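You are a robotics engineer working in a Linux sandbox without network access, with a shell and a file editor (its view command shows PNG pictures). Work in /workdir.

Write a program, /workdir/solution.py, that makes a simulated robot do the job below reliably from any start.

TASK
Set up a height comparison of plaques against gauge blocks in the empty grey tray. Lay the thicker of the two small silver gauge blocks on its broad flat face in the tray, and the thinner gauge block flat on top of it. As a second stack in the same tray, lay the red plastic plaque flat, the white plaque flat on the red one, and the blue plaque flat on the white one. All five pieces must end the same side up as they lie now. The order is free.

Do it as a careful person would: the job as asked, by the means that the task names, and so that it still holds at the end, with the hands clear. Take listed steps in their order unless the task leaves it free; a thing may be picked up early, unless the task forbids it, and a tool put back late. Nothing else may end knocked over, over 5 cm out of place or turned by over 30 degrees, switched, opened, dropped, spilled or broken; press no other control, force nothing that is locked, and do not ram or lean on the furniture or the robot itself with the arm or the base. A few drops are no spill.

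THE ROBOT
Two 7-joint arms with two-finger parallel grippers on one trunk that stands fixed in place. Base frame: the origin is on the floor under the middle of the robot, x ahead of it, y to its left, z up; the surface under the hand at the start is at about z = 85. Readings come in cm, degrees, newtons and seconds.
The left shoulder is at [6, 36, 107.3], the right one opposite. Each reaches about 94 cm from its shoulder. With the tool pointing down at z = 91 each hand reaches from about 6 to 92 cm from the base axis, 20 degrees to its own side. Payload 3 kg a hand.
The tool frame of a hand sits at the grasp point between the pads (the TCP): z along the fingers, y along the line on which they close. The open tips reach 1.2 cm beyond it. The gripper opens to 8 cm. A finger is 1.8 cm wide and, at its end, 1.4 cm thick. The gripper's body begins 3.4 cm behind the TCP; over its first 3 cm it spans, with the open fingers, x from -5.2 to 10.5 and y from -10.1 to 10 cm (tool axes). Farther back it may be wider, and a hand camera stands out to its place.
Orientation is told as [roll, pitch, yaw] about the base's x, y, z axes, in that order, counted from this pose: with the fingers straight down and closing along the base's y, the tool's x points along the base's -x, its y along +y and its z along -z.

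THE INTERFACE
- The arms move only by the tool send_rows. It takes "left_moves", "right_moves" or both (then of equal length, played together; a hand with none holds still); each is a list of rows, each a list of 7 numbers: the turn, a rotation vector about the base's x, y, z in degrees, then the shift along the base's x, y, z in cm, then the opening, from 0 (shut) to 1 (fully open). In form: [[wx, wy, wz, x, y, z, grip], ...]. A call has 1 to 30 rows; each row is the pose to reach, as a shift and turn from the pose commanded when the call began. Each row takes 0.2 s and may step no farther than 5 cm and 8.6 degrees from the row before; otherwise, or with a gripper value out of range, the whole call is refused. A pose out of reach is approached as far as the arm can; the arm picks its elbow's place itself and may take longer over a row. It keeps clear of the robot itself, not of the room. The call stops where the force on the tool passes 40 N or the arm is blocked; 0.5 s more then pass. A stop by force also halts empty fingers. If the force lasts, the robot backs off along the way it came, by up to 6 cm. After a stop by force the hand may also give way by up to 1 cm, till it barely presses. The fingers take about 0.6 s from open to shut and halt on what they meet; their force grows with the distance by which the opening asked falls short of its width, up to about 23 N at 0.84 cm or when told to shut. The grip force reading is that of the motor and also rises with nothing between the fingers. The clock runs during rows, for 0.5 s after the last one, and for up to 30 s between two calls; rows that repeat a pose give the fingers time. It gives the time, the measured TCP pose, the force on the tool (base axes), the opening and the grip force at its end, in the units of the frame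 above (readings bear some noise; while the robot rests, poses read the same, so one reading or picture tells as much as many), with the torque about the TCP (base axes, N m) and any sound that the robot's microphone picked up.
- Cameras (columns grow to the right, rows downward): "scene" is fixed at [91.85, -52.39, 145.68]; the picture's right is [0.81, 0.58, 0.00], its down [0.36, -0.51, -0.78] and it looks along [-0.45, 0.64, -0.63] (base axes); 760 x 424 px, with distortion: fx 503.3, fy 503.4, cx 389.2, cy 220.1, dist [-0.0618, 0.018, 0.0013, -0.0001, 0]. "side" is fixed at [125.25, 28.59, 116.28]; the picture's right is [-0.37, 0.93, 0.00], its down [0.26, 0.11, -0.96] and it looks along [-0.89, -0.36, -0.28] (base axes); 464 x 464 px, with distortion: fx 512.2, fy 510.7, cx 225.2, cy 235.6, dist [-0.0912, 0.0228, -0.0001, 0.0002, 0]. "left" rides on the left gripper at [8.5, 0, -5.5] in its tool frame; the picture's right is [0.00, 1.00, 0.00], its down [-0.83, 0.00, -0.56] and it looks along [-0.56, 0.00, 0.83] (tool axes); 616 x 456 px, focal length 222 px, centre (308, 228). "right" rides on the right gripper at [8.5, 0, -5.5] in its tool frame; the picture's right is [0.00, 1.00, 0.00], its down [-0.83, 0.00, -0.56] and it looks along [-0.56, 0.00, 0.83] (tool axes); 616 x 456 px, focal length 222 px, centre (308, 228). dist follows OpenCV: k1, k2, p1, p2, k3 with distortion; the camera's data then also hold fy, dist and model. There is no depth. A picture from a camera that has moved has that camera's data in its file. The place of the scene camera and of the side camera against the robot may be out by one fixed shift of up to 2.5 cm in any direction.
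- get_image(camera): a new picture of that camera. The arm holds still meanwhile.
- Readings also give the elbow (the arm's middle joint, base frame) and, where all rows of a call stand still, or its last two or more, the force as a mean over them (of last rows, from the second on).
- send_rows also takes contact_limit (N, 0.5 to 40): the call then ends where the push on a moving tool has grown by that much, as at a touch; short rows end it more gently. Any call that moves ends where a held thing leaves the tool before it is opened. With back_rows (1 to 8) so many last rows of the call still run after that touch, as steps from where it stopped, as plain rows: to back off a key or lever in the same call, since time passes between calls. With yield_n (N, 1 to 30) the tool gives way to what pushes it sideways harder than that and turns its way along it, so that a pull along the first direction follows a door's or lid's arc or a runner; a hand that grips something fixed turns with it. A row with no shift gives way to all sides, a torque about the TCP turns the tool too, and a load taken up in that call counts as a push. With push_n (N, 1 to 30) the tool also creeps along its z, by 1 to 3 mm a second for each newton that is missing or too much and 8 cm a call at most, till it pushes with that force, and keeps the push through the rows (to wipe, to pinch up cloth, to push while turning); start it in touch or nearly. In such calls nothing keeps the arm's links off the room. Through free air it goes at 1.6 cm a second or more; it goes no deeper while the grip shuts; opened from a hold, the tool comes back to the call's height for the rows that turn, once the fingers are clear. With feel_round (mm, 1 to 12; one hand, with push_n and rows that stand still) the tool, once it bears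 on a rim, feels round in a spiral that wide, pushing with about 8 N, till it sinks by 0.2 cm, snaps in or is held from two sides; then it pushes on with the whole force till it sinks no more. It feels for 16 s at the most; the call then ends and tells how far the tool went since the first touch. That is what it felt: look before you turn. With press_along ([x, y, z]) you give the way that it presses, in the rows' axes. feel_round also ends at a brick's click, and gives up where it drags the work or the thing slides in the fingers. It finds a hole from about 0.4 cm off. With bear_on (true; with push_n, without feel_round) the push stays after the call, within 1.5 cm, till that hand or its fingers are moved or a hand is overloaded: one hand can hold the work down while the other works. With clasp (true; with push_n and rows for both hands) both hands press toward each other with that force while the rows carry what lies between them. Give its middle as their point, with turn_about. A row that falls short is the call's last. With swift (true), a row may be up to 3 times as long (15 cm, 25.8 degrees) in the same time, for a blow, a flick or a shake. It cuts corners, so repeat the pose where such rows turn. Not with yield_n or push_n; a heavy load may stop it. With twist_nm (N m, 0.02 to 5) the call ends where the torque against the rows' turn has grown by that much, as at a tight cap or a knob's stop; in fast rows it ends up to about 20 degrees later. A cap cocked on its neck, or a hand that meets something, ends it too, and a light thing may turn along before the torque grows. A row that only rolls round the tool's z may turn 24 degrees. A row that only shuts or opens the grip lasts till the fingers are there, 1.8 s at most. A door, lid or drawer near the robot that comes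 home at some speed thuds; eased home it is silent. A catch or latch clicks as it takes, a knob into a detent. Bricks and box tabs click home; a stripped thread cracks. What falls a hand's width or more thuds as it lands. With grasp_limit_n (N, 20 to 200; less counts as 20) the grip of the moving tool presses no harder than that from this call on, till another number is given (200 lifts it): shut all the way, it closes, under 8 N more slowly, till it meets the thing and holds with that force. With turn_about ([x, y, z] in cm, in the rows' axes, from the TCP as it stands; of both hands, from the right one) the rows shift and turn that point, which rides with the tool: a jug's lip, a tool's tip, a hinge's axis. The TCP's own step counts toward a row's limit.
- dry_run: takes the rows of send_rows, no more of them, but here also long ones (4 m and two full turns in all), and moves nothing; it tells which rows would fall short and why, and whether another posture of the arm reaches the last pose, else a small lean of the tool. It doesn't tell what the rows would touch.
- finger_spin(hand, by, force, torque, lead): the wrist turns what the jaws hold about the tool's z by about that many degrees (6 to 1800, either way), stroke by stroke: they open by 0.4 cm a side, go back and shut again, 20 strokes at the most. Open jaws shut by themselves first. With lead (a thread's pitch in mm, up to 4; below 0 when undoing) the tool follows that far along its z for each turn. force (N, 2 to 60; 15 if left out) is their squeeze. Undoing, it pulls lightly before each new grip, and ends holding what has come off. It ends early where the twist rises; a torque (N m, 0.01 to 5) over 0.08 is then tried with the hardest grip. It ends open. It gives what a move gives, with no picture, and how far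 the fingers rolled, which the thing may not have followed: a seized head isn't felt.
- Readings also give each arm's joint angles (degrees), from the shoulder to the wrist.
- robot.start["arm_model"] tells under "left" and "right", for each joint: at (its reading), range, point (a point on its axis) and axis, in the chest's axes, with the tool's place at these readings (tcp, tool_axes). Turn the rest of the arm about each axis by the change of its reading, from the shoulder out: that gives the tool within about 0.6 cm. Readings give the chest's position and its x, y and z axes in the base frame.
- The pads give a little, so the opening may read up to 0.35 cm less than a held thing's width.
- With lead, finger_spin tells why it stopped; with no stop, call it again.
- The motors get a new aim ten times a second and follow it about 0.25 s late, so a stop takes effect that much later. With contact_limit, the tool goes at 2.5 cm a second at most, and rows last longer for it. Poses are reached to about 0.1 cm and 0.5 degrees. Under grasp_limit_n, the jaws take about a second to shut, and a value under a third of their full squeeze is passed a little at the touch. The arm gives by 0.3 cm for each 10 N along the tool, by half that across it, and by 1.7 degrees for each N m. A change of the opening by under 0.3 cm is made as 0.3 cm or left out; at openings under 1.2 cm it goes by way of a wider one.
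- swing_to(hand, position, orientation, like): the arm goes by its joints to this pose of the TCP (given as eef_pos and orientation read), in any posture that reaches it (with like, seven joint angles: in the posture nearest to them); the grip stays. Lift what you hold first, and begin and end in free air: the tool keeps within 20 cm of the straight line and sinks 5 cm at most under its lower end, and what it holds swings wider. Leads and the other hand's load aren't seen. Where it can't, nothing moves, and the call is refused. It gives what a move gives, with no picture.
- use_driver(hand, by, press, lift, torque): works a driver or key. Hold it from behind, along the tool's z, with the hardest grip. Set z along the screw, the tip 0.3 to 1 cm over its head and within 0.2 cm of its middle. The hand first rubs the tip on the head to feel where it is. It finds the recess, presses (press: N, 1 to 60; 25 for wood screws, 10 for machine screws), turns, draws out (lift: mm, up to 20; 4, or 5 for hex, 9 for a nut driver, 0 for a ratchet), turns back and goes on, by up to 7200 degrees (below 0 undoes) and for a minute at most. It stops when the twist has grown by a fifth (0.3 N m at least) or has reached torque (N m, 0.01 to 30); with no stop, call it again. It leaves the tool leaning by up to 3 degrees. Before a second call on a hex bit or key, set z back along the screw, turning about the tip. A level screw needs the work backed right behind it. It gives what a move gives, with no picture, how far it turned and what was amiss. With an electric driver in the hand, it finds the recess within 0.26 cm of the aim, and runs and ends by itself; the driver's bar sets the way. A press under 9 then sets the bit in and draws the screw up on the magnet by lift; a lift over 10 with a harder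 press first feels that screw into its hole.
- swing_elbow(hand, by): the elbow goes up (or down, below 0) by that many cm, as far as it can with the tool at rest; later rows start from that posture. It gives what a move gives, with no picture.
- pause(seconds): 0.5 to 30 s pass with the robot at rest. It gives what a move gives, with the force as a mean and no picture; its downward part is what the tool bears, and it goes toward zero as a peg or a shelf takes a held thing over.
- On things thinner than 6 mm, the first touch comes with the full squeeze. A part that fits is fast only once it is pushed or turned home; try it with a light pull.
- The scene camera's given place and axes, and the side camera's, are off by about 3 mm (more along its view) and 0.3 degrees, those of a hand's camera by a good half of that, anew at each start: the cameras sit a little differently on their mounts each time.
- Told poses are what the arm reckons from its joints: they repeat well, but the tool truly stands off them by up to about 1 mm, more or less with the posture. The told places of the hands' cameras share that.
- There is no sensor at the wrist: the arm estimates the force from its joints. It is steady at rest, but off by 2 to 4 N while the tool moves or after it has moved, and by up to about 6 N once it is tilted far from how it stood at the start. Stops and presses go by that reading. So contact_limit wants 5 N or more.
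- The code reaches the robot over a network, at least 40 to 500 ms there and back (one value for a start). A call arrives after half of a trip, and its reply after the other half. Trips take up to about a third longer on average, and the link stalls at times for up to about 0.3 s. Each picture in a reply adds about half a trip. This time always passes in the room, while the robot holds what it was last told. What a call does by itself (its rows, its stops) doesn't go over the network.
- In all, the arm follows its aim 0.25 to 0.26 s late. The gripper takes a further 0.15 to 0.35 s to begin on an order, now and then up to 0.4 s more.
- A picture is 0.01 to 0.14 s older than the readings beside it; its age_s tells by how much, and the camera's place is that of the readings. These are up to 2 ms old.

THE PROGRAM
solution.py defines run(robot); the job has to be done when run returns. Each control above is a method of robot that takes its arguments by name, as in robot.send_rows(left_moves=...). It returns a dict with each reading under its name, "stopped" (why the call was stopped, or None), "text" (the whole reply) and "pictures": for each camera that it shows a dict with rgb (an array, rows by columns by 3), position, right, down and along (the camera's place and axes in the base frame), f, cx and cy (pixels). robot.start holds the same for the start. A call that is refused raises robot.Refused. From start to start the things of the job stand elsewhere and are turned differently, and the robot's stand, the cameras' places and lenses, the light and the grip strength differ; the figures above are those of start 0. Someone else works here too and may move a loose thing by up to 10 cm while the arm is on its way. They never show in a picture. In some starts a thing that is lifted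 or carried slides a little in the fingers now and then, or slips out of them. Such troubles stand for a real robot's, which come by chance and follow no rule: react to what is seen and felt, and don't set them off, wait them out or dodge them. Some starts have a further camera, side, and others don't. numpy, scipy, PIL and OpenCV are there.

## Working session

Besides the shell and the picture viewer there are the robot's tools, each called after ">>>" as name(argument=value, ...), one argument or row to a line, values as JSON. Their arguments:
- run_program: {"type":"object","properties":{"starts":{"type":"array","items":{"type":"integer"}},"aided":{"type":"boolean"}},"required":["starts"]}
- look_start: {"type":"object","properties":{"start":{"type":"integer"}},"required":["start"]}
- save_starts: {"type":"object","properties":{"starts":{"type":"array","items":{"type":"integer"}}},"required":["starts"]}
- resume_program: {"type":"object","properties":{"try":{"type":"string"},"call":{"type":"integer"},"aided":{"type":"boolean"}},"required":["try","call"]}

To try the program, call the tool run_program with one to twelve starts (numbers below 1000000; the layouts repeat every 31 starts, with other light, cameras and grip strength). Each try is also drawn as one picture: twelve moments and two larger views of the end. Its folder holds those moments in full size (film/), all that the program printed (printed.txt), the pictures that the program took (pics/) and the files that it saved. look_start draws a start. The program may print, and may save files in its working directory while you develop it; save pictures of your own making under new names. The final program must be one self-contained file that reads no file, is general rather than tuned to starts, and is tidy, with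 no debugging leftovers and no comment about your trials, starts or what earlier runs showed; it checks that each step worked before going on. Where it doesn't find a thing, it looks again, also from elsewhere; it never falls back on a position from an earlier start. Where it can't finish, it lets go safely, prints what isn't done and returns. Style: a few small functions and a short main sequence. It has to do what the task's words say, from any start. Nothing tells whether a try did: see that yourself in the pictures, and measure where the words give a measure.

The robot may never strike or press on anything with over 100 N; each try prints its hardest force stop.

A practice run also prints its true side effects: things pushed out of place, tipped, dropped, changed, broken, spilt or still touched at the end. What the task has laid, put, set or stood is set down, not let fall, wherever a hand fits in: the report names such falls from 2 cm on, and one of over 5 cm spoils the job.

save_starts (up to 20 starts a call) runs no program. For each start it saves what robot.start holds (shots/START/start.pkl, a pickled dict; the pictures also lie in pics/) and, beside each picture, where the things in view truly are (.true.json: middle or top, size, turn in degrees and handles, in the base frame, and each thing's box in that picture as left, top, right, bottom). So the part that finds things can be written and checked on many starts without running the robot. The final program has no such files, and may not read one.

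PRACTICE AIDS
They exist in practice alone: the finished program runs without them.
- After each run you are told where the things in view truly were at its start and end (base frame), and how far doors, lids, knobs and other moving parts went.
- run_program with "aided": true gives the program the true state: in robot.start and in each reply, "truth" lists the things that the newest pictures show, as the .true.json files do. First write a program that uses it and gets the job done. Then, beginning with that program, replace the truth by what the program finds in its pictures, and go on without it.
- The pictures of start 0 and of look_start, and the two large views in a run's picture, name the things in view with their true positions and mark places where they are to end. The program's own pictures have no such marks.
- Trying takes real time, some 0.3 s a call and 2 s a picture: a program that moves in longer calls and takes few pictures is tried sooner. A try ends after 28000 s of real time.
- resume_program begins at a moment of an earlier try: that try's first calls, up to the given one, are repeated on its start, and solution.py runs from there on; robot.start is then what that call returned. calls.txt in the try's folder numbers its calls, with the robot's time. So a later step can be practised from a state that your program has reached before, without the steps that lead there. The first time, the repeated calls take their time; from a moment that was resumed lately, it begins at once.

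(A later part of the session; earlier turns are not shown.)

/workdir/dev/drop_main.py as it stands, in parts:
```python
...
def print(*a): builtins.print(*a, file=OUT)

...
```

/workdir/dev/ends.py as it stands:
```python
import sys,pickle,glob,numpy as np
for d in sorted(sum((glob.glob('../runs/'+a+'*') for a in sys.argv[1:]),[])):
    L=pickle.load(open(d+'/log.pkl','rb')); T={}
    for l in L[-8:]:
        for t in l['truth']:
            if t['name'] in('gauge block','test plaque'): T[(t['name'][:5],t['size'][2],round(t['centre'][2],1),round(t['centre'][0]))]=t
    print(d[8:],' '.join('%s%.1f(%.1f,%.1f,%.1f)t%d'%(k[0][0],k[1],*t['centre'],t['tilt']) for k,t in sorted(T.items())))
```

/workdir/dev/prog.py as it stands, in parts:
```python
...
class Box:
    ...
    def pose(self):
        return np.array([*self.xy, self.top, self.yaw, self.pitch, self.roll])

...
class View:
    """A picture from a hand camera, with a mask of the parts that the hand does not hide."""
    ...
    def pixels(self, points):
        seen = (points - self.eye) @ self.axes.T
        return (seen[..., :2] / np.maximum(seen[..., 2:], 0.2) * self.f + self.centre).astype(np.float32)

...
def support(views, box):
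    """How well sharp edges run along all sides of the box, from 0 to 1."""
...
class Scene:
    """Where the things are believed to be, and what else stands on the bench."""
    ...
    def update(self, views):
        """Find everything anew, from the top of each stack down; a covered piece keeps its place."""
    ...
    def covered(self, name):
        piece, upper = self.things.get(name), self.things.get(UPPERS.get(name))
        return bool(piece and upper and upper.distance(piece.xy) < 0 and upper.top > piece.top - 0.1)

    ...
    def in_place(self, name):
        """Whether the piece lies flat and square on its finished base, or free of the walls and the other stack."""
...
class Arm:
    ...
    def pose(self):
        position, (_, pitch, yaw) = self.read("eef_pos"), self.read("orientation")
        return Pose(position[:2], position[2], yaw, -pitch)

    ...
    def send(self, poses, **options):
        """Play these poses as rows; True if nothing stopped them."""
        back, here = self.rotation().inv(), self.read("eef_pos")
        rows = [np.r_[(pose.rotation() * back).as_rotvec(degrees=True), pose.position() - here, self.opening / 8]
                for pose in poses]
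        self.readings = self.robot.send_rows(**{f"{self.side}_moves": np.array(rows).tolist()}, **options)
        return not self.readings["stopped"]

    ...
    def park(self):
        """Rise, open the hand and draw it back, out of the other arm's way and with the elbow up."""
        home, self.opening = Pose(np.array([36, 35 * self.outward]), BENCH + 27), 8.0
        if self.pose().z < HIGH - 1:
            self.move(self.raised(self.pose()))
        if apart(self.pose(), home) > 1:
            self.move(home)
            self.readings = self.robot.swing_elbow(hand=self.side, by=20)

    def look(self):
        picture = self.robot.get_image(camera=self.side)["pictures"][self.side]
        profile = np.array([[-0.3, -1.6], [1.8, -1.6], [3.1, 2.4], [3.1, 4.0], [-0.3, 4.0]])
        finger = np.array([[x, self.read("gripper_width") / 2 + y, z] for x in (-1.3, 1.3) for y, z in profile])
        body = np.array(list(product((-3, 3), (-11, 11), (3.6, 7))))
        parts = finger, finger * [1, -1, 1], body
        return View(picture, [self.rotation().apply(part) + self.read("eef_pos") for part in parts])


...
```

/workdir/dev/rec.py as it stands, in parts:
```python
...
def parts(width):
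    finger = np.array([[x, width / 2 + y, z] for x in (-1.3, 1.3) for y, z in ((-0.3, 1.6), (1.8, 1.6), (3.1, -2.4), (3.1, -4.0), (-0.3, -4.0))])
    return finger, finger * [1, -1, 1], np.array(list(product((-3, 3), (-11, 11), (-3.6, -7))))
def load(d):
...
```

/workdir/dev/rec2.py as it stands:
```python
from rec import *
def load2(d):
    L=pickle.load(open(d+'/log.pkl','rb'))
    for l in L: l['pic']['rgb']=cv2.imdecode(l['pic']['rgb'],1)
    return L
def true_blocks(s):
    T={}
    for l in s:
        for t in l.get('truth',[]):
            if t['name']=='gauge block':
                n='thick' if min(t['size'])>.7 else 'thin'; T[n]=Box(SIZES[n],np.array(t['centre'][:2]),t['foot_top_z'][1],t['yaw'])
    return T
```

View /workdir/runs/018_start713/film.png

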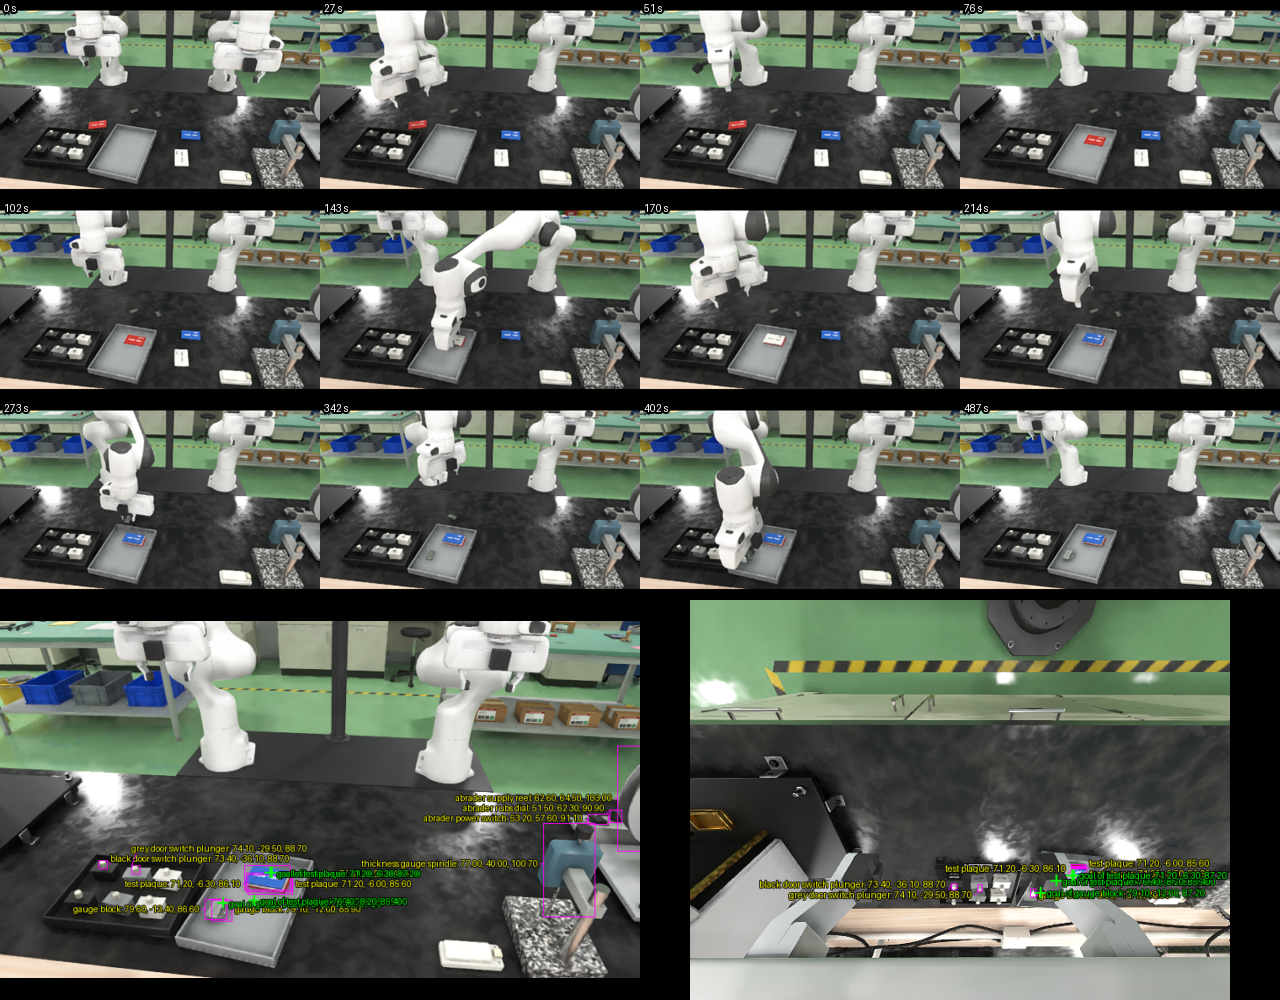

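```bash
cd /workdir; ls runs/018_start713/pics | wc -l; ls runs/018_start713/pics | tail -24 | tr '\n' ' '; tail -92 runs/018_start713/calls.txt | tr '\n' ';' | sed 's/send_rows/sr/g; s/get_image/IMG/g; s/swing_elbow/el/g'; cat dev/mont.py 2>/dev/null || cat mont.py
```

```text
150
257_right.json 257_right.png 259_right.json 259_right.png 261_right.json 261_right.png 267_right.json 267_right.png 272_left.json 272_left.png 274_left.json 274_left.png 276_left.json 276_left.png 278_left.json 278_left.png 282_right.json 282_right.png 285_right.json 285_right.png 287_right.json 287_right.png 289_right.json 289_right.png 160 330.2 s sr;161 330.4 s IMG;162 334.0 s sr;163 335.2 s sr;164 336.3 s sr;165 338.6 s sr;166 339.5 s sr;167 340.7 s sr;168 341.9 s sr;169 344.2 s sr;170 345.5 s el;171 347.9 s sr;172 348.1 s IMG;173 351.4 s sr;174 351.5 s IMG;175 353.3 s sr;176 353.4 s IMG;177 354.9 s sr;178 355.1 s IMG;179 357.2 s sr;180 358.7 s el;181 361.1 s sr;182 361.3 s IMG;183 364.6 s sr;184 364.7 s IMG;185 366.5 s sr;186 366.6 s IMG;187 368.1 s sr;188 368.3 s IMG;189 370.4 s sr;190 371.6 s el;191 380.8 s sr;192 387.4 s sr;193 387.6 s IMG;194 391.4 s sr;195 392.6 s sr;196 393.7 s sr;197 397.1 s sr;198 398.2 s sr;199 399.8 s sr;200 402.1 s sr;201 403.6 s sr;202 404.8 s sr;203 406.0 s sr;204 409.1 s sr;205 410.1 s el;206 412.5 s sr;207 412.6 s IMG;208 415.8 s sr;209 415.9 s IMG;210 418.4 s sr;211 418.5 s IMG;212 420.8 s sr;213 420.9 s IMG;214 423.1 s sr;215 424.1 s el;216 426.6 s sr;217 426.7 s IMG;218 429.9 s sr;219 430.0 s IMG;220 432.5 s sr;221 432.6 s IMG;222 434.9 s sr;223 435.1 s IMG;224 437.2 s sr;225 438.1 s el;226 445.8 s sr;227 452.4 s sr;228 452.5 s IMG;229 453.9 s sr;230 457.5 s sr;231 458.5 s el;232 460.9 s sr;233 461.0 s IMG;234 464.4 s sr;235 464.5 s IMG;236 466.2 s sr;237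 466.4 s IMG;238 468.0 s sr;239 468.1 s IMG;240 471.0 s sr;241 472.5 s el;242 475.7 s sr;243 475.8 s IMG;244 479.2 s sr;245 479.3 s IMG;246 481.2 s sr;247 481.3 s IMG;248 483.6 s sr;249 483.8 s IMG;250 485.9 s sr;251 486.9 s el;import sys,cv2,numpy as np,os
out=sys.argv[1]; cols=int(sys.argv[2]); sc=float(sys.argv[3]); fs=sys.argv[4:]
ims=[]
for f in fs:
    im=cv2.resize(cv2.imread(f),(int(616*sc),int(456*sc)),interpolation=cv2.INTER_AREA if sc<1 else cv2.INTER_CUBIC); cv2.putText(im,os.path.basename(f)[:-4],(5,18),0,.55,(0,255,255),2); ims.append(im)
while len(ims)%cols: ims.append(ims[0]*0)
cv2.imwrite(out,np.vstack([np.hstack(ims[i:i+cols]) for i in range(0,len(ims),cols)]))
```

```bash
cd /workdir/dev; cat prog.py wrap.py > ../solution.py
```

```text
(no output)
```

>>> run_program(
  starts=[713,815],
  aided=true,
)

```text
start 713: the program ran to its end; ended at 451 s after 230 calls; force stops 0; side effects: none; picture: runs/019_start713/film.png
truly, at the start (base frame, cm): gauge block middle [55.0, 0.4, 85.5], turned 26.0 degrees; tested sample tray top [76.4, -8.2, 85.4], turned 172.0 degrees; gauge block middle [53.1, -10.3, 85.2], turned 125.0 degrees; test plaque middle [63.7, -23.0, 85.2], turned -72.0 degrees; test plaque middle [77.2, 10.8, 85.2], turned 3.0 degrees; test plaque middle [66.0, 14.1, 85.2], turned -90.0 degrees; thickness gauge zero button middle [75.1, 38.4, 97.6], slid to -0.0 (shut 0.0, open 0.3); thickness gauge spindle middle [77.0, 40.0, 100.7], slid to -0.0 (shut 0.0, open 3.5); thickness gauge middle [80.0, 40.0, 93.7], turned -90.0 degrees; white door switch plunger middle [74.0, -23.8, 88.7], slid to -0.0 (shut 0.0, open 0.8); grey door switch plunger middle [74.1, -29.5, 88.7], slid to -0.0 (shut 0.0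, open 0.8); door switch middle [74.0, -23.8, 86.7], turned -95.0 degrees; door switch middle [74.1, -29.5, 86.7], turned -85.0 degrees; black door switch plunger middle [73.4, -36.1, 88.7], slid to -0.0 (shut 0.0, open 0.8); lamp module middle [84.0, 27.1, 86.1], turned -90.0 degrees; door switch middle [73.4, -36.1, 86.7], turned -91.0 degrees
truly, at the end (base frame, cm): gauge block middle [76.8, -5.2, 85.9], turned 82.0 degrees; tested sample tray top [76.4, -8.2, 85.4], turned 172.0 degrees; gauge block middle [77.2, -5.5, 86.6], turned 78.0 degrees; test plaque middle [70.1, -8.9, 85.6], turned -92.0 degrees; test plaque middle [70.2, -9.1, 86.1], turned 88.0 degrees; test plaque middle [70.2, -9.2, 86.6], turned -91.0 degrees; abrader power switch middle [53.2, 57.6, 91.1], turned to -7.0 degrees (shut -7.0, open 7.0); abrader rubs dial middle [51.5, 62.3, 90.9], turned to -0.0 degrees (shut 0.0, open 70.0); abrader supply reel middle [62.6, 64.5, 103.0], turned to 0.0 degrees (shut 0.0, open 360.0); thickness gauge spindle middle [77.0, 40.0, 100.7], slid to -0.0 (shut 0.0, open 3.5); black door switch plunger middle [73.4, -36.1, 88.7], slid to -0.0 (shut 0.0, open 0.8); abrader start button middle [51.3, 70.3, 90.1], slid to -0.0 (shut 0.0, open 0.3); grey door switch plunger middle [74.1, -29.5, 88.7], slid to -0.0 (shut 0.0, open 0.8)
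truly, parts that move: thickness gauge zero button slides from 0 (shut) to 3 (open) mm: -0 at the start, -0 to -0 on the way, -0 at the end; thickness gauge spindle slides from 0 (shut) to 35 (open) mm: -0 at the start, -0 to -0 on the way, -0 at the end; white door switch plunger slides from 0 (shut) to 8 (open) mm: -0 at the start, -0 to -0 on the way, -0 at the end; grey door switch plunger slides from 0 (shut) to 8 (open) mm: -0 at the start, -0 to -0 on the way, -0 at the end; black door switch plunger slides from 0 (shut) to 8 (open) mm: -0 at the start, -0 to -0 on the way, -0 at the end; second white door switch plunger slides from 0 (shut) to 8 (open) mm: -0 at the start, -0 to -0 on the way, -0 at the end; second grey door switch plunger slides from 0 (shut) to 8 (open) mm: -0 at the start, -0 to -0 on the way, -0 at the end; abrader power switch turns from -7 (shut) to 7 (open) degrees: -7 at the start, -7 to -7 on the way, -7 at the end
The red piece slipped from the fingers.
Both stacks are in place.

start 815: the program ran to its end; ended at 567 s after 250 calls; force stops 0; side effects: none; picture: runs/019_start815/film.png
truly, at the start (base frame, cm): gauge block middle [55.5, -2.3, 85.5], turned 58.0 degrees; tested sample tray top [75.9, -11.5, 85.4], turned -89.0 degrees; gauge block middle [48.9, -6.8, 85.2], turned -128.0 degrees; test plaque middle [59.1, -20.3, 85.2], turned 178.0 degrees; test plaque middle [76.2, 8.7, 85.2], turned -141.0 degrees; test plaque middle [64.7, 20.3, 85.2], turned 31.0 degrees; thickness gauge zero button middle [75.1, 43.4, 97.6], slid to -0.0 (shut 0.0, open 0.3); thickness gauge spindle middle [77.0, 45.0, 100.7], slid to -0.0 (shut 0.0, open 3.5); thickness gauge on button middle [75.1, 46.6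, 97.6], slid to -0.0 (shut 0.0, open 0.3); white door switch plunger middle [74.0, -28.9, 88.7], slid to -0.0 (shut 0.0, open 0.8); thickness gauge middle [80.0, 45.0, 93.7], turned -90.0 degrees; grey door switch plunger middle [74.1, -34.6, 88.7], slid to -0.0 (shut 0.0, open 0.8); lamp module middle [84.0, 22.0, 86.1], turned -90.0 degrees; door switch middle [74.0, -28.9, 86.7], turned -95.0 degrees; door switch middle [74.1, -34.6, 86.7], turned -85.0 degrees; black door switch plunger middle [73.4, -41.2, 88.7], slid to -0.0 (shut 0.0, open 0.8)
truly, at the end (base frame, cm): gauge block middle [71.9, -17.6, 85.9], turned 91.0 degrees; tested sample tray top [75.9, -11.5, 85.4], turned -89.0 degrees; gauge block middle [71.8, -17.8, 86.6], turned 91.0 degrees; test plaque middle [73.3, -9.3, 85.6], turned -89.0 degrees; test plaque middle [73.3, -9.1, 86.1], turned 91.0 degrees; test plaque middle [73.3, -9.0, 86.6], turned 92.0 degrees; abrader power switch middle [53.2, 62.6, 91.1], turned to -7.0 degrees (shut -7.0, open 7.0); abrader rubs dial middle [51.5, 67.3, 90.9], turned to -0.0 degrees (shut 0.0, open 70.0); thickness gauge on button middle [75.1, 46.6, 97.6], slid to -0.0 (shut 0.0, open 0.3); thickness gauge spindle middle [77.0, 45.0, 100.7], slid to -0.0 (shut 0.0, open 3.5); abrader supply reel middle [62.6, 69.5, 103.0], turned to 0.0 degrees (shut 0.0, open 360.0); black door switch plunger middle [73.4, -41.2, 88.7], slid to -0.0 (shut 0.0, open 0.8); grey door switch plunger middle [74.1, -34.6, 88.7], slid to -0.0 (shut 0.0, open 0.8)
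truly, parts that move: thickness gauge zero button slides from 0 (shut) to 3 (open) mm: -0 at the start, -0 to -0 on the way, -0 at the end; thickness gauge spindle slides from 0 (shut) to 35 (open) mm: -0 at the start, -0 to -0 on the way, -0 at the end; thickness gauge on button slides from 0 (shut) to 3 (open) mm: -0 at the start, -0 to -0 on the way, -0 at the end; white door switch plunger slides from 0 (shut) to 8 (open) mm: -0 at the start, -0 to -0 on the way, -0 at the end; grey door switch plunger slides from 0 (shut) to 8 (open) mm: -0 at the start, -0 to -0 on the way, -0 at the end; black door switch plunger slides from 0 (shut) to 8 (open) mm: -0 at the start, -0 to -0 on the way, -0 at the end; second white door switch plunger slides from 0 (shut) to 8 (open) mm: -0 at the start, -0 to -0 on the way, -0 at the end; second grey door switch plunger slides from 0 (shut) to 8 (open) mm: -0 at the start, -0 to -0 on the way, -0 at the end
The red piece slipped from the fingers.
Both stacks are in place.
```

```bash
cd /workdir/dev; ./brief.sh ../runs/019_start*; python3 ends.py 019
```

```text
== ../runs/019_start713
32.2 red f0 right t0 a0.0 l0 : near s0.73/0.31 low 0.00 w4.38 SLIP w0.0 LAY-FAILED
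94.4 white f1 left t270 a0.0 l0 : near s0.75/0.31 low -0.05 w6.87 low -0.04
163.3 blue f0 right t0 a2.0 l0 : near s0.59/0.50 low 0.02 w4.38 low 1.02 w4.38 low 0.84 LAY-FAILED
239.1 blue f1 right t0 a2.0 l0 : near s0.54/0.49 low 0.03 w4.38 low 0.01
309.5 thick f0 right t0 a0.0 l0 : near s0.72/0.14 low 0.03 w1.92 low 0.03
      ! thick [77.2, -5.6, 86.0, 78.0, 6.3, -1.5] s0.55 IN [e0.53 a4 z86.4 t0]
378.8 thin f0 right t0 a0.0 l0 : near s0.74/0.42 low 0.01 w1.86 low 0.03
      ! thick [77.2, -5.6, 86.0, 78.0, 6.3, -1.5] covered IN [e0.53 a4 z86.4 t0]
== ../runs/019_start815
40.1 red f0 right t180 a0.0 l0 : near s0.68/0.18 low -0.07 w4.41 SLIP w0.0 LAY-FAILED
111.0 red f1 right t270 a0.0 l0 : PICK-FAILED
173.8 red f2 right t270 a0.0 l0 : near s0.67/0.33 low -0.08 w6.88 low -0.07
250.7 white f0 left t0 a2.0 l0 : near s0.74/0.13 low -0.05 w4.41 low 0.15
330.2 blue f0 right t0 a2.0 l0 : near s0.71/0.52 low -0.09 w4.41 low -0.09
409.8 thick f0 right t0 a0.0 l0 : near s0.74/0.29 low -0.07 w1.94 low -0.06
487.8 thin f0 right t0 a0.0 l0 : near s0.73/0.02 low -0.05 w1.9 low -0.09
019_start713 g0.5(77.2,-5.5,86.6)t0 g1.0(76.8,-5.2,85.9)t0 t0.5(70.1,-8.9,85.6)t0 t0.5(70.2,-9.1,86.1)t0 t0.5(70.2,-9.2,86.6)t0
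019_start815 g0.5(71.8,-17.8,86.6)t0 g1.0(71.9,-17.6,85.9)t0 t0.5(73.3,-9.3,85.6)t0 t0.5(73.3,-9.1,86.1)t0 t0.5(73.3,-9.0,86.6)t0
```

```bash
cd /workdir; cp dev/prog.py solution.py; cat runs/018_start713/pics/289_right.json; echo; cat dev/bench.py; ls runs/018_start713/pics | grep png | tr '\n' ' '
```

```text
{"position": [37.63, -10.91, 108.44], "right": [-0.0014, 1.0, -0.0004], "down": [0.8284, 0.0014, 0.5601], "along": [0.5601, 0.0004, -0.8284], "f": 222.2, "cx": 308.0, "cy": 228.0, "age_s": 0.095}
import importlib,sys,os,pickle,glob,time
import numpy as np, cv2
cv2.setNumThreads(1)
from multiprocessing import Pool
P=importlib.import_module(os.environ.get('MOD','prog'))
from rec2 import load2,surveys,parts
from scipy.spatial.transform import Rotation
def mkview(l):
    R=Rotation.from_euler('xyz',l['ori'],degrees=True).as_matrix()@np.diag([-1,1,-1])
    return P.View(l['pic'],[p@R.T+l['tcp'] for p in parts(l['width'])])
_out=P.outlines
def job(d):
    res=[]; os.makedirs('/tmp/cache',exist_ok=True)
    for s in surveys(load2(d)):
        if len(s)!=8 or s[0].get('belief') is None: continue
        T={}
        for l in s:
            for t in l.get('truth',[]):
                if t['name']=='gauge block': T['thick' if min(t['size'])>.7 else 'thin']=t
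        B={k:P.Box(**v) for k,v in s[0]['belief'].items()}
        if len(T)<2 or 'tray' not in B or not {'thick','thin'}<=set(B): continue
        if all(B['tray'].distance(np.array(t['centre'][:2]))>2.5 for t in T.values()) and not os.environ.get('ALL'): continue
        if np.linalg.norm(B['thick'].xy-T['thick']['centre'][:2])>np.linalg.norm(B['thick'].xy-T['thin']['centre'][:2])+1.5 and np.linalg.norm(B['thin'].xy-T['thin']['centre'][:2])>1.5: continue
        if (d.endswith('016_start0') and s[0]['count']>=6) or (d.endswith('016_start8') and s[0]['count']>=9): continue
        key='/tmp/cache/%s_%d'%(os.path.basename(d),s[0]['count'])
        def outlines(views,size,top):
            f=key+'_%.1f_%.1f.pkl'%(size[0],top)
            if not os.path.exists(f): pickle.dump([(a,b.__dict__) for a,b in _out(views,size,top)],open(f,'wb'))
            return [(a,P.Box(**b)) for a,b in pickle.load(open(f,'rb'))]
        P.outlines=outlines
        V=[mkview(l) for l in s]
        for rep in range(int(os.environ.get('REP',1))):
            sc=P.Scene(); sc.things={k:P.Box(**v) for k,v in s[0]['belief'].items()}
            got={}; _bf=sc.best_fit
            def bf(name,*a,**k):
                r=_bf(name,*a,**k); got.setdefault(name,r[0]); return r
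            sc.best_fit=bf; sc.update(V)
            stacked=np.linalg.norm(np.subtract(T['thick']['centre'],T['thin']['centre'])[:2])<1.0
            for n,t in T.items():
                b=sc.things[n]; c=np.array(t['centre'][:2]); tilt=min(t['tilt'],180-t['tilt'])
                if n=='thick' and stacked and sc.covered(n) or tilt>60: continue
                dist=B['tray'].distance(c)
                kind='lean' if tilt>5 else 'bench' if dist>1 else 'rim' if t['foot_top_z'][0]>87 else 'stack' if stacked else 'onplaq' if t['foot_top_z'][0]>85.6 else 'tray'
                mid=b.pose()[:3]-b.rotation().apply([0,0,b.size[2]/2])
                res.append(dict(id='%s:%d:%s'%(os.path.basename(d),s[0]['count']+1,n),kind=kind,missing=n in sc.missing,e=np.linalg.norm(mid[:2]-c),dz=mid[2]-t['centre'][2],a=abs(P.wrap(b.yaw-t['yaw'])),dt=abs(b.tilt()-tilt),tilt=tilt,s=got.get(n,0),level=sc.lies_level(n)))
    return res
if __name__=='__main__':
    ds=[d for a in sys.argv[1:] for d in sorted(glob.glob('../runs/'+a+'*')) if os.path.exists(d+'/log.pkl')]
    t0=time.time(); R=sum(Pool(2).map(job,ds,1),[])
    for kind in ('bench','tray','stack','onplaq','rim','lean'):
        r=[x for x in R if x['kind']==kind]
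        if not r: continue
        bad=[x for x in r if x['missing'] or x['e']>.45 or x['a']>7 or x['dt']>(14 if kind=='lean' else 10.9) or (kind in('bench','tray','stack') and not x['level'])]
        print(kind,len(r),'bad',len(bad),'e50/95 %.2f %.2f'%tuple(np.percentile([x['e'] for x in r],[50,95])),'s0/5/50 %.2f %.2f %.2f'%tuple(np.percentile([x['s'] for x in r],[0,5,50])),'dt95 %.0f'%np.percentile([x['dt'] for x in r],95))
        for x in bad[:int(os.environ.get('SHOW',8))]: print('    ',x['id'],'MISSING' if x['missing'] else '','e%.2f dz%.2f a%.0f dt%.0f/%d s%.2f'%(x['e'],x['dz'],x['a'],x['dt'],x['tilt'],x['s']))
    print('%.0fs'%(time.time()-t0))
000_left.png 000_right.png 000_scene.png 000_side.png 007_left.png 010_left.png 012_left.png 015_left.png 020_right.png 022_right.png 025_right.png 027_right.png 035_right.png 050_left.png 053_left.png 055_left.png 058_left.png 063_right.png 065_right.png 068_right.png 070_right.png 077_left.png 092_left.png 095_left.png 097_left.png 099_left.png 104_right.png 106_right.png 108_right.png 110_right.png 117_right.png 131_left.png 133_left.png 136_left.png 138_left.png 142_right.png 144_right.png 147_right.png 149_right.png 155_right.png 171_left.png 173_left.png 175_left.png 177_left.png 181_right.png 184_right.png 186_right.png 188_right.png 194_right.png 206_left.png 208_left.png 210_left.png 212_left.png 217_right.png 219_right.png 221_right.png 223_right.png 229_right.png 244_left.png 246_left.png 248_left.png 250_left.png 255_right.png 257_right.png 259_right.png 261_right.png 267_right.png 272_left.png 274_left.png 276_left.png 278_left.png 282_right.png 285_right.png 287_right.png 289_right.png 
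```

```bash
cd /workdir; cut -c1-175 runs/019_start713/log.txt | sed -n 1,90p
```

```text
  32.2 SURVEY 1 8 missing 
  32.2     tray [ 76.52  -8.45  87.2  172.28   0.     0.  ] s0.66  [e0.28 a-0 z0.0 t]
  32.2     thin [ 53.25 -10.62  85.46 125.38  -0.18   0.22] s0.79  [e0.35 a-0 z85.5 t0]
  32.2     thick [54.98  0.09 85.86 27.3   0.    0.  ] s0.74  [e0.31 a-1 z86.0 t0]
  32.2     blue [65.91 14.03 85.47 90.37 -0.79  3.31] s0.84  [e0.11 a-0 z85.5 t0]
  32.2     white [77.26 10.65 85.23  3.26 -1.47 -0.38] s0.85  [e0.16 a-0 z85.5 t0]
  32.2     red [ 64.04 -23.29  85.41 108.06   0.33  -4.19] s0.72  [e0.45 a-0 z85.5 t0]
  32.2 PLAN red 0 ('right', Grip(turn=0, ahead=0.0, lean=0), array([ 71.32,  -6.24,  85.9 , 442.28,   0.  ,   0.  ]), '')
  50.9   near s0.73 shift 0.31 [e0.33 a0 z85.5 t0]
  54.9   lower 0.00 (1.2,) [ 0.8  1.8 -0.1] [0.04 0.01] stopped in row 16 (right hand): the forc
  56.6   shut 4.38 [ 1.3  1.5 -0.2]
  56.6   pick True
  60.4   STOP right [71.29, -6.22, 90.75] [2.2, -0.8, 1.6] stopped in row 8 (right hand): the held thing left the tool; the commanded pose is now the measured one
  61.3   shut 0.0 [ 1.9 -0.8  1.4]
  61.3   lay FAILED [ 71.28  -6.23  85.9  442.28   0.     0.  ]
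  94.4 SURVEY 2 8 missing 
  94.4     tray [ 76.48  -8.43  87.2  172.39   0.     0.  ] s0.70  [e0.24 a-0 z0.0 t]
  94.4     thin [ 53.19 -10.58  85.55 125.18   0.     0.  ] s0.77  [e0.30 a-0 z85.5 t0]
  94.4     thick [54.98  0.13 85.9  27.16  0.    0.  ] s0.76  [e0.27 a-1 z86.0 t0]
  94.4     blue [65.92 14.05 85.48 89.99 -0.9   3.53] s0.83  [e0.09 a0 z85.5 t0]
  94.4     white [77.26 10.66 85.24  3.18 -1.84 -0.54] s0.86  [e0.15 a-0 z85.5 t0]
  94.4     red [70.18 -9.2  85.83 87.65  0.26  2.61] s0.77 IN [e0.31 a0 z85.9 t0]
  94.4 PLAN white 1 ('left', Grip(turn=270, ahead=0.0, lean=0), array([70.18, -9.2 , 86.4 , 87.65,  0.  ,  0.  ]), '')
 113.9   near s0.75 shift 0.31 [e0.16 a-0 z85.5 t0]
 118.2   lower -0.05 (1.2,) [ 0.3 -0.6  0. ] [0.05 0.02] stopped in row 17 (left hand): the force
 119.9   shut 6.87 [ 0.2 -0.7  0.3]
 119.9   pick True
 128.1   lower -0.04 () [ 0.9 -0.7  0. ] [0.02 0.01] stopped in row 14 (left hand): the force
 130.8   lay True [70.2  -9.19 86.4  87.65  0.    0.  ]
 163.3 SURVEY 3 8 missing 
 163.3     tray [ 76.5   -8.47  87.2  172.07   0.     0.  ] s0.70  [e0.29 a-0 z0.0 t]
 163.3     thin [ 53.2  -10.55  85.4  125.72   2.03   0.46] s0.78  [e0.27 a-1 z85.5 t0]
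 163.3     thick [55.01  0.16 85.88 28.64  0.    0.  ] s0.73  [e0.24 a-3 z86.0 t0]
 163.3     blue [65.88 14.04 85.49 90.47 -0.82  2.65] s0.83  [e0.13 a-0 z85.5 t0]
 163.3     white [70.23 -9.45 86.39 88.47  0.77 -0.53] s0.78 IN [e0.26 a-0 z86.4 t0]
 163.3     red [70.18 -9.2  85.83 87.65  0.26  2.61] covered IN [e0.02 a0 z86.4 t0]
 163.3 PLAN blue 0 ('right', Grip(turn=0, ahead=1.9600000000000002, lean=0), array([70.23, -9.45, 86.9 , 88.47,  0.  ,  0.  ]), '')
 182.9   near s0.59 shift 0.50 [e0.39 a1 z85.5 t0]
 187.1   lower 0.02 (1.2,) [1.4 1.9 1. ] [ 0.04 -0.05] stopped in row 16 (right hand): the forc
 188.8   shut 4.38 [1.5 1.9 1. ]
 188.8   pick True
 195.8   lower 1.02 () [1.9 2.1 0.6] [-0.    0.01] stopped in row 2 (right hand): the force
 196.8   shut 4.38 [2.3 1.6 0. ]
 204.6   lower 0.84 () [1.9 0.9 1.8] [-0.09 -0.  ] stopped in row 3 (right hand): the force
 207.2   lay FAILED [65.79 14.04 85.5  90.47  0.    0.  ]
 239.1 SURVEY 4 8 missing 
 239.1     tray [ 76.48  -8.47  87.2  171.84   0.     0.  ] s0.71  [e0.28 a0 z0.0 t]
 239.1     thin [ 53.24 -10.58  85.44 125.22   0.     0.  ] s0.78  [e0.32 a-0 z85.5 t0]
 239.1     thick [54.93  0.11 85.83 27.35  0.    0.  ] s0.72  [e0.30 a-1 z86.0 t0]
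 239.1     blue [65.66 14.09 85.46 90.66 -0.53  2.97] s0.83  [e0.14 a-1 z85.5 t0]
 239.1     white [70.22 -9.4  86.36 88.68  0.    0.  ] s0.81 IN [e0.31 a-1 z86.4 t0]
 239.1     red [70.18 -9.2  85.83 87.65  0.26  2.61] covered IN [e0.10 a0 z86.4 t0]
 239.1 PLAN blue 1 ('right', Grip(turn=0, ahead=1.9600000000000002, lean=0), array([70.22, -9.4 , 86.9 , 88.68,  0.  ,  0.  ]), '')
 259.1   near s0.54 shift 0.49 [e0.35 a1 z85.5 t0]
 263.0   lower 0.03 (1.2,) [1.3 0.4 0.6] [0.04 0.05] stopped in row 15 (right hand): the forc
 264.7   shut 4.38 [1.3 0.4 0.5]
 264.7   pick True
 271.9   lower 0.01 () [0.8 0.1 1.3] [0.04 0.08] stopped in row 13 (right hand): the forc
 274.4   lay True [70.27 -9.32 86.9  88.68  0.    0.  ]
 309.5 SURVEY 5 8 missing 
 309.5     tray [ 76.35  -8.45  87.2  172.12   0.     0.  ] s0.72  [e0.26 a-0 z0.0 t]
 309.5     thin [ 53.2  -10.58  85.38 124.97   1.3    0.99] s0.79  [e0.29 a0 z85.5 t0]
 309.5     thick [55.03  0.17 85.85 26.42  0.    0.  ] s0.74  [e0.24 a-0 z86.0 t0]
 309.5     blue [70.27 -9.53 86.9  88.52  0.62  1.75] s0.78 IN [e0.33 a0 z86.9 t0]
 309.5     white [70.22 -9.4  86.36 88.68  0.    0.  ] covered IN [e0.31 a-1 z86.4 t0]
 309.5     red [70.18 -9.2  85.83 87.65  0.26  2.61] covered IN [e0.10 a0 z86.4 t0]
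 309.5 PLAN thick 0 ('right', Grip(turn=0, ahead=0.0, lean=0), array([ 76.79,  -5.24,  86.4 , 442.12,   0.  ,   0.  ]), '')
 328.4   near s0.72 shift 0.14 [e0.34 a-1 z86.0 t0]
 332.1   lower 0.03 (1.2,) [1.5 0.3 1.7] [ 0.01 -0.01] stopped in row 14 (right hand): the forc
 333.4   shut 1.92 [1.7 0.4 1.5]
 333.4   pick True
 343.4   lower 0.03 () [ 2.6 -0.6  0.9] [ 0.07 -0.05] stopped in row 12 (right hand): the forc
 346.1   lay True [ 76.86  -5.29  86.4  442.12   0.     0.  ]
 378.8 SURVEY 6 8 missing 
 378.8     tray [ 76.51  -8.45  87.2  172.36   0.     0.  ] s0.65  [e0.27 a-0 z0.0 t]
 378.8     thin [ 53.21 -10.56  85.38 125.93   0.     0.  ] s0.77  [e0.28 a-1 z85.5 t0]
 378.8     thick [77.17 -5.58 85.96 77.97  6.33 -1.48] s0.55 IN [e0.53 a4 z86.4 t0]
 378.8     blue [70.31 -9.49 86.95 89.34  0.    0.  ] s0.78 IN [e0.31 a-0 z86.9 t0]
 378.8     white [70.22 -9.4  86.36 88.68  0.    0.  ] covered IN [e0.31 a-1 z86.4 t0]
 378.8     red [70.18 -9.2  85.83 87.65  0.26  2.61] covered IN [e0.10 a0 z86.4 t0]
 378.8 PLAN thin 0 ('right', Grip(turn=0, ahead=0.0, lean=0), array([77.17, -5.58, 86.9 , 77.97,  0.  ,  0.  ]), '')
 396.8   near s0.74 shift 0.42 [e0.29 a-0 z85.5 t0]
 400.4   lower 0.01 (1.2,) [0.7 0.6 1.2] [-0.01  0.02] stopped in row 13 (right hand): the forc
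 401.6   shut 1.86 [0.7 0.6 1.2]
 401.6   pick True
 413.4   lower 0.03 () [2.2 0.8 0.9] [0.01 0.  ] stopped in row 8 (right hand): the force
 415.9   lay True [77.18 -5.58 86.9  77.97  0.    0.  ]
 450.0 SURVEY 7 8 missing 
 450.0     tray [ 76.41  -8.41  87.2  172.17   0.     0.  ] s0.79  [e0.21 a-0 z0.0 t]
 450.0     thin [77.31 -5.68 86.9  77.43  0.    0.  ] s0.57 IN [e0.22 a1 z86.9 t0]
```

```bash
cd /workdir/dev; cat > replay.py <<'EOF'
import importlib,sys,os,glob,json,pickle
import numpy as np, cv2
P=importlib.import_module(os.environ.get('MOD','prog'))
from rec2 import parts
np.set_printoptions(precision=2,suppress=True,linewidth=200)
CAM=np.array([[0,1,0],[-0.8284,0,-0.5601],[-0.5601,0,0.8284]])
def view(f,width=8.0):
    j=json.load(open(f[:-4]+'.json')); j['rgb']=cv2.imread(f)[...,::-1]
    R=np.array([j['right'],j['down'],j['along']]).T@CAM   # tool axes as columns
    tcp=np.array(j['position'])-R@[8.5,0,-5.5]
    v=P.View(j,[p@R.T+tcp for p in parts(width)]); v.tcp=tcp; v.file=f; v.R=R; return v
def groups(d):
    out=[];cur=[]
    for f in sorted(glob.glob(d+'/pics/*.png'),key=lambda f:int(os.path.basename(f).split('_')[0])):
        if os.path.basename(f).startswith('000'): continue
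        v=view(f)
        if v.tcp[2]<95: out.append(('near',v))
        else:
            cur.append(v)
            if len(cur)==8: out.append(('survey',cur)); cur=[]
    return out
if __name__=='__main__':
    sc=P.Scene()
    for kind,v in groups(sys.argv[1]):
        if kind=='near': print('near',os.path.basename(v.file),v.tcp,'yaw %.0f'%np.degrees(np.arctan2(-v.R[1,0],-v.R[0,0]))); continue
        sc.update(v); print('SURVEY',os.path.basename(v[0].file),sc.missing or '')
        for n in sys.argv[2:]:
            b=sc.things[n]; print('    ',n,b.pose(),'covered' if sc.covered(n) else 's%.2f'%P.support(v,b),'IN' if n!='tray' and sc.in_place(n) else '')
EOF
(python3 replay.py ../runs/018_start713 thick thin > /tmp/r713.txt &  python3 replay.py ../runs/018_start815 thick thin > /tmp/r815.txt; wait); cat /tmp/r713.txt | tail -24; echo; cat /tmp/r815.txt
```

```text
near 077_left.png [77.19 10.67 90.92] yaw 3
SURVEY 092_left.png 
     thick [54.95  0.13 85.9  27.56  0.    0.  ] s0.75 
     thin [ 53.18 -10.63  85.48 124.72   0.     0.  ] s0.78 
near 117_right.png [66.01 12.96 90.73] yaw 90
SURVEY 131_left.png 
     thick [54.97  0.12 85.89 27.28  0.    0.  ] s0.76 
     thin [ 53.2  -10.57  85.42 124.94   2.49   0.79] s0.79 
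near 155_right.png [55.06  0.22 90.61] yaw 27
SURVEY 171_left.png 
     thick [ 79.29 -12.92  86.37 172.35   0.     0.  ] s0.73 IN
     thin [ 53.17 -10.6   85.53 125.5   -0.82   0.33] s0.77 
near 194_right.png [ 53.33 -10.68  90.74] yaw 125
SURVEY 206_left.png 
     thick [ 79.63 -13.18  85.93 171.73   0.     0.  ] s0.67 IN
     thin [ 57.28 -10.64  85.56  69.78   0.     0.  ] s0.73 
near 229_right.png [ 57.41 -10.6   90.67] yaw -20
SURVEY 244_left.png 
     thick [ 79.63 -13.18  85.93 171.73   0.     0.  ] covered IN
     thin [ 79.81 -13.67  86.89 171.46   0.     0.  ] s0.71 
near 267_right.png [ 79.87 -13.75  90.72] yaw 81
SURVEY 272_left.png 
     thick [ 79.63 -13.18  85.93 171.73   0.     0.  ] covered IN
     thin [ 79.68 -13.61  87.06 172.09  -1.64  -5.11] s0.66 IN

SURVEY 007_left.png 
     thick [55.41 -2.22 85.91 58.97  0.    0.  ] s0.69 
     thin [48.77 -6.77 85.36 51.74  0.    0.  ] s0.78 
near 035_right.png [ 58.9  -20.3   90.76] yaw -2
SURVEY 051_left.png 
     thick [55.43 -2.21 85.91 57.84  0.    0.  ] s0.73 
     thin [48.76 -6.84 85.47 50.76 -2.78  2.75] s0.79 
near 079_left.png [75.4   8.03 90.76] yaw 39
SURVEY 094_left.png 
     thick [55.41 -2.22 85.92 58.54  0.    0.  ] s0.71 
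     thin [48.77 -6.77 85.38 51.23  0.    0.  ] s0.76 
near 119_left.png [64.06 19.84 90.83] yaw 31
SURVEY 133_left.png 
     thick [55.42 -2.22 85.92 58.33  0.    0.  ] s0.72 
     thin [48.79 -6.77 85.38 51.47  0.    0.  ] s0.76 
near 158_right.png [55.28 -2.32 90.74] yaw 59
SURVEY 173_left.png {'thick'}
     thick [55.42 -2.22 85.92 58.33  0.    0.  ] s0.10 
     thin [48.74 -6.82 85.51 51.5  -3.93  0.54] s0.79 
near 197_right.png [48.59 -6.88 90.73] yaw 52
SURVEY 209_left.png {'thick'}
     thick [55.42 -2.22 85.92 58.33  0.    0.  ] s0.10 
     thin [54.22 -9.78 85.45 35.41 -5.34  0.08] s0.77 
near 232_right.png [54.06 -9.87 90.81] yaw 36
SURVEY 246_left.png {'thick', 'thin'}
     thick [55.42 -2.22 85.92 58.33  0.    0.  ] s0.11 
     thin [54.22 -9.78 85.45 35.41 -5.34  0.08] s0.17 
SURVEY 267_left.png {'thick', 'thin'}
     thick [55.42 -2.22 85.92 58.33  0.    0.  ] s0.07 
     thin [54.22 -9.78 85.45 35.41 -5.34  0.08] s0.17 
SURVEY 289_left.png {'thick', 'thin'}
     thick [55.42 -2.22 85.92 58.33  0.    0.  ] s0.11 
     thin [54.22 -9.78 85.45 35.41 -5.34  0.08] s0.16 
SURVEY 321_left.png {'thick', 'thin'}
     thick [55.42 -2.22 85.92 58.33  0.    0.  ] s0.11 
     thin [54.22 -9.78 85.45 35.41 -5.34  0.08] s0.16 
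SURVEY 342_left.png {'thick', 'thin'}
     thick [55.42 -2.22 85.92 58.33  0.    0.  ] s0.07 
     thin [54.22 -9.78 85.45 35.41 -5.34  0.08] s0.17 
SURVEY 363_left.png {'thick', 'thin'}
     thick [55.42 -2.22 85.92 58.33  0.    0.  ] s0.12 
     thin [54.22 -9.78 85.45 35.41 -5.34  0.08] s0.16 
near 388_right.png [ 70.17 -15.1   90.79] yaw -21
SURVEY 396_left.png {'thick', 'thin'}
     thick [55.42 -2.22 85.92 58.33  0.    0.  ] s0.11 
     thin [54.22 -9.78 85.45 35.41 -5.34  0.08] s0.16 
near 418_right.png [ 69.23 -13.92  90.77] yaw 3
SURVEY 427_left.png {'thick', 'thin'}
     thick [55.42 -2.22 85.92 58.33  0.    0.  ] s0.10 
     thin [54.22 -9.78 85.45 35.41 -5.34  0.08] s0.17 
SURVEY 448_left.png {'thick', 'thin'}
     thick [55.42 -2.22 85.92 58.33  0.    0.  ] s0.10 
     thin [54.22 -9.78 85.45 35.41 -5.34  0.08] s0.16 
SURVEY 469_left.png {'thick', 'thin'}
     thick [55.42 -2.22 85.92 58.33  0.    0.  ] s0.09 
     thin [54.22 -9.78 85.45 35.41 -5.34  0.08] s0.16 
SURVEY 502_left.png {'thick'}
     thick [55.42 -2.22 85.92 58.33  0.    0.  ] s0.10 
     thin [ 72.01 -13.78  85.66   0.67   0.     0.  ] s0.58 
near 524_right.png [ 75.05 -14.5   90.75] yaw -1
SURVEY 540_left.png {'thick'}
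     thick [55.42 -2.22 85.92 58.33  0.    0.  ] s0.09 
     thin [ 72.17 -13.78  85.64  -0.14   0.     0.  ] s0.57 
near 562_right.png [ 71.1  -13.82  90.73] yaw -0
SURVEY 571_left.png {'thick'}
     thick [55.42 -2.22 85.92 58.33  0.    0.  ] s0.10 
     thin [ 71.85 -13.82  85.65   1.34   1.53   0.69] s0.56 
near 593_right.png [ 70.76 -13.78  90.7 ] yaw 2
SURVEY 606_left.png {'thick'}
     thick [55.42 -2.22 85.92 58.33  0.    0.  ] s0.10 
     thin [ 74.88 -14.29  86.66  89.95   0.     0.  ] s0.50 
```

```bash
cd /workdir/dev; cat > crops.py <<'EOF'
import sys,numpy as np,cv2,os
from replay import groups,P
d,x,y,out=sys.argv[1],float(sys.argv[2]),float(sys.argv[3]),sys.argv[4]; want=sys.argv[5:]; half=int(os.environ.get('HALF',50))
rows=[]
for kind,vs in groups(d):
    if kind!='survey' or os.path.basename(vs[0].file)[:3] not in want: continue
    row=[]
    for v in vs:
        c=v.pixels(np.array([x,y,86.]))
        im=cv2.getRectSubPix(v.rgb[...,::-1].astype(np.uint8),(2*half,2*half),(float(np.clip(c[0],0,615)),float(np.clip(c[1],0,455))))
        im=cv2.resize(im,(200,200),interpolation=cv2.INTER_CUBIC); cv2.putText(im,os.path.basename(v.file)[:-4],(3,14),0,.45,(0,255,255),1); row.append(im)
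    rows.append(np.hstack(row))
cv2.imwrite(out,np.vstack(rows))
EOF
python3 crops.py ../runs/018_start713 79.1 -12.6 /tmp/a.png 171 206 244; HALF=65 python3 crops.py ../runs/018_start815 71.5 -15.5 /tmp/b.png 173 246 321 396 427 502 606
```

```text
(no output)
```

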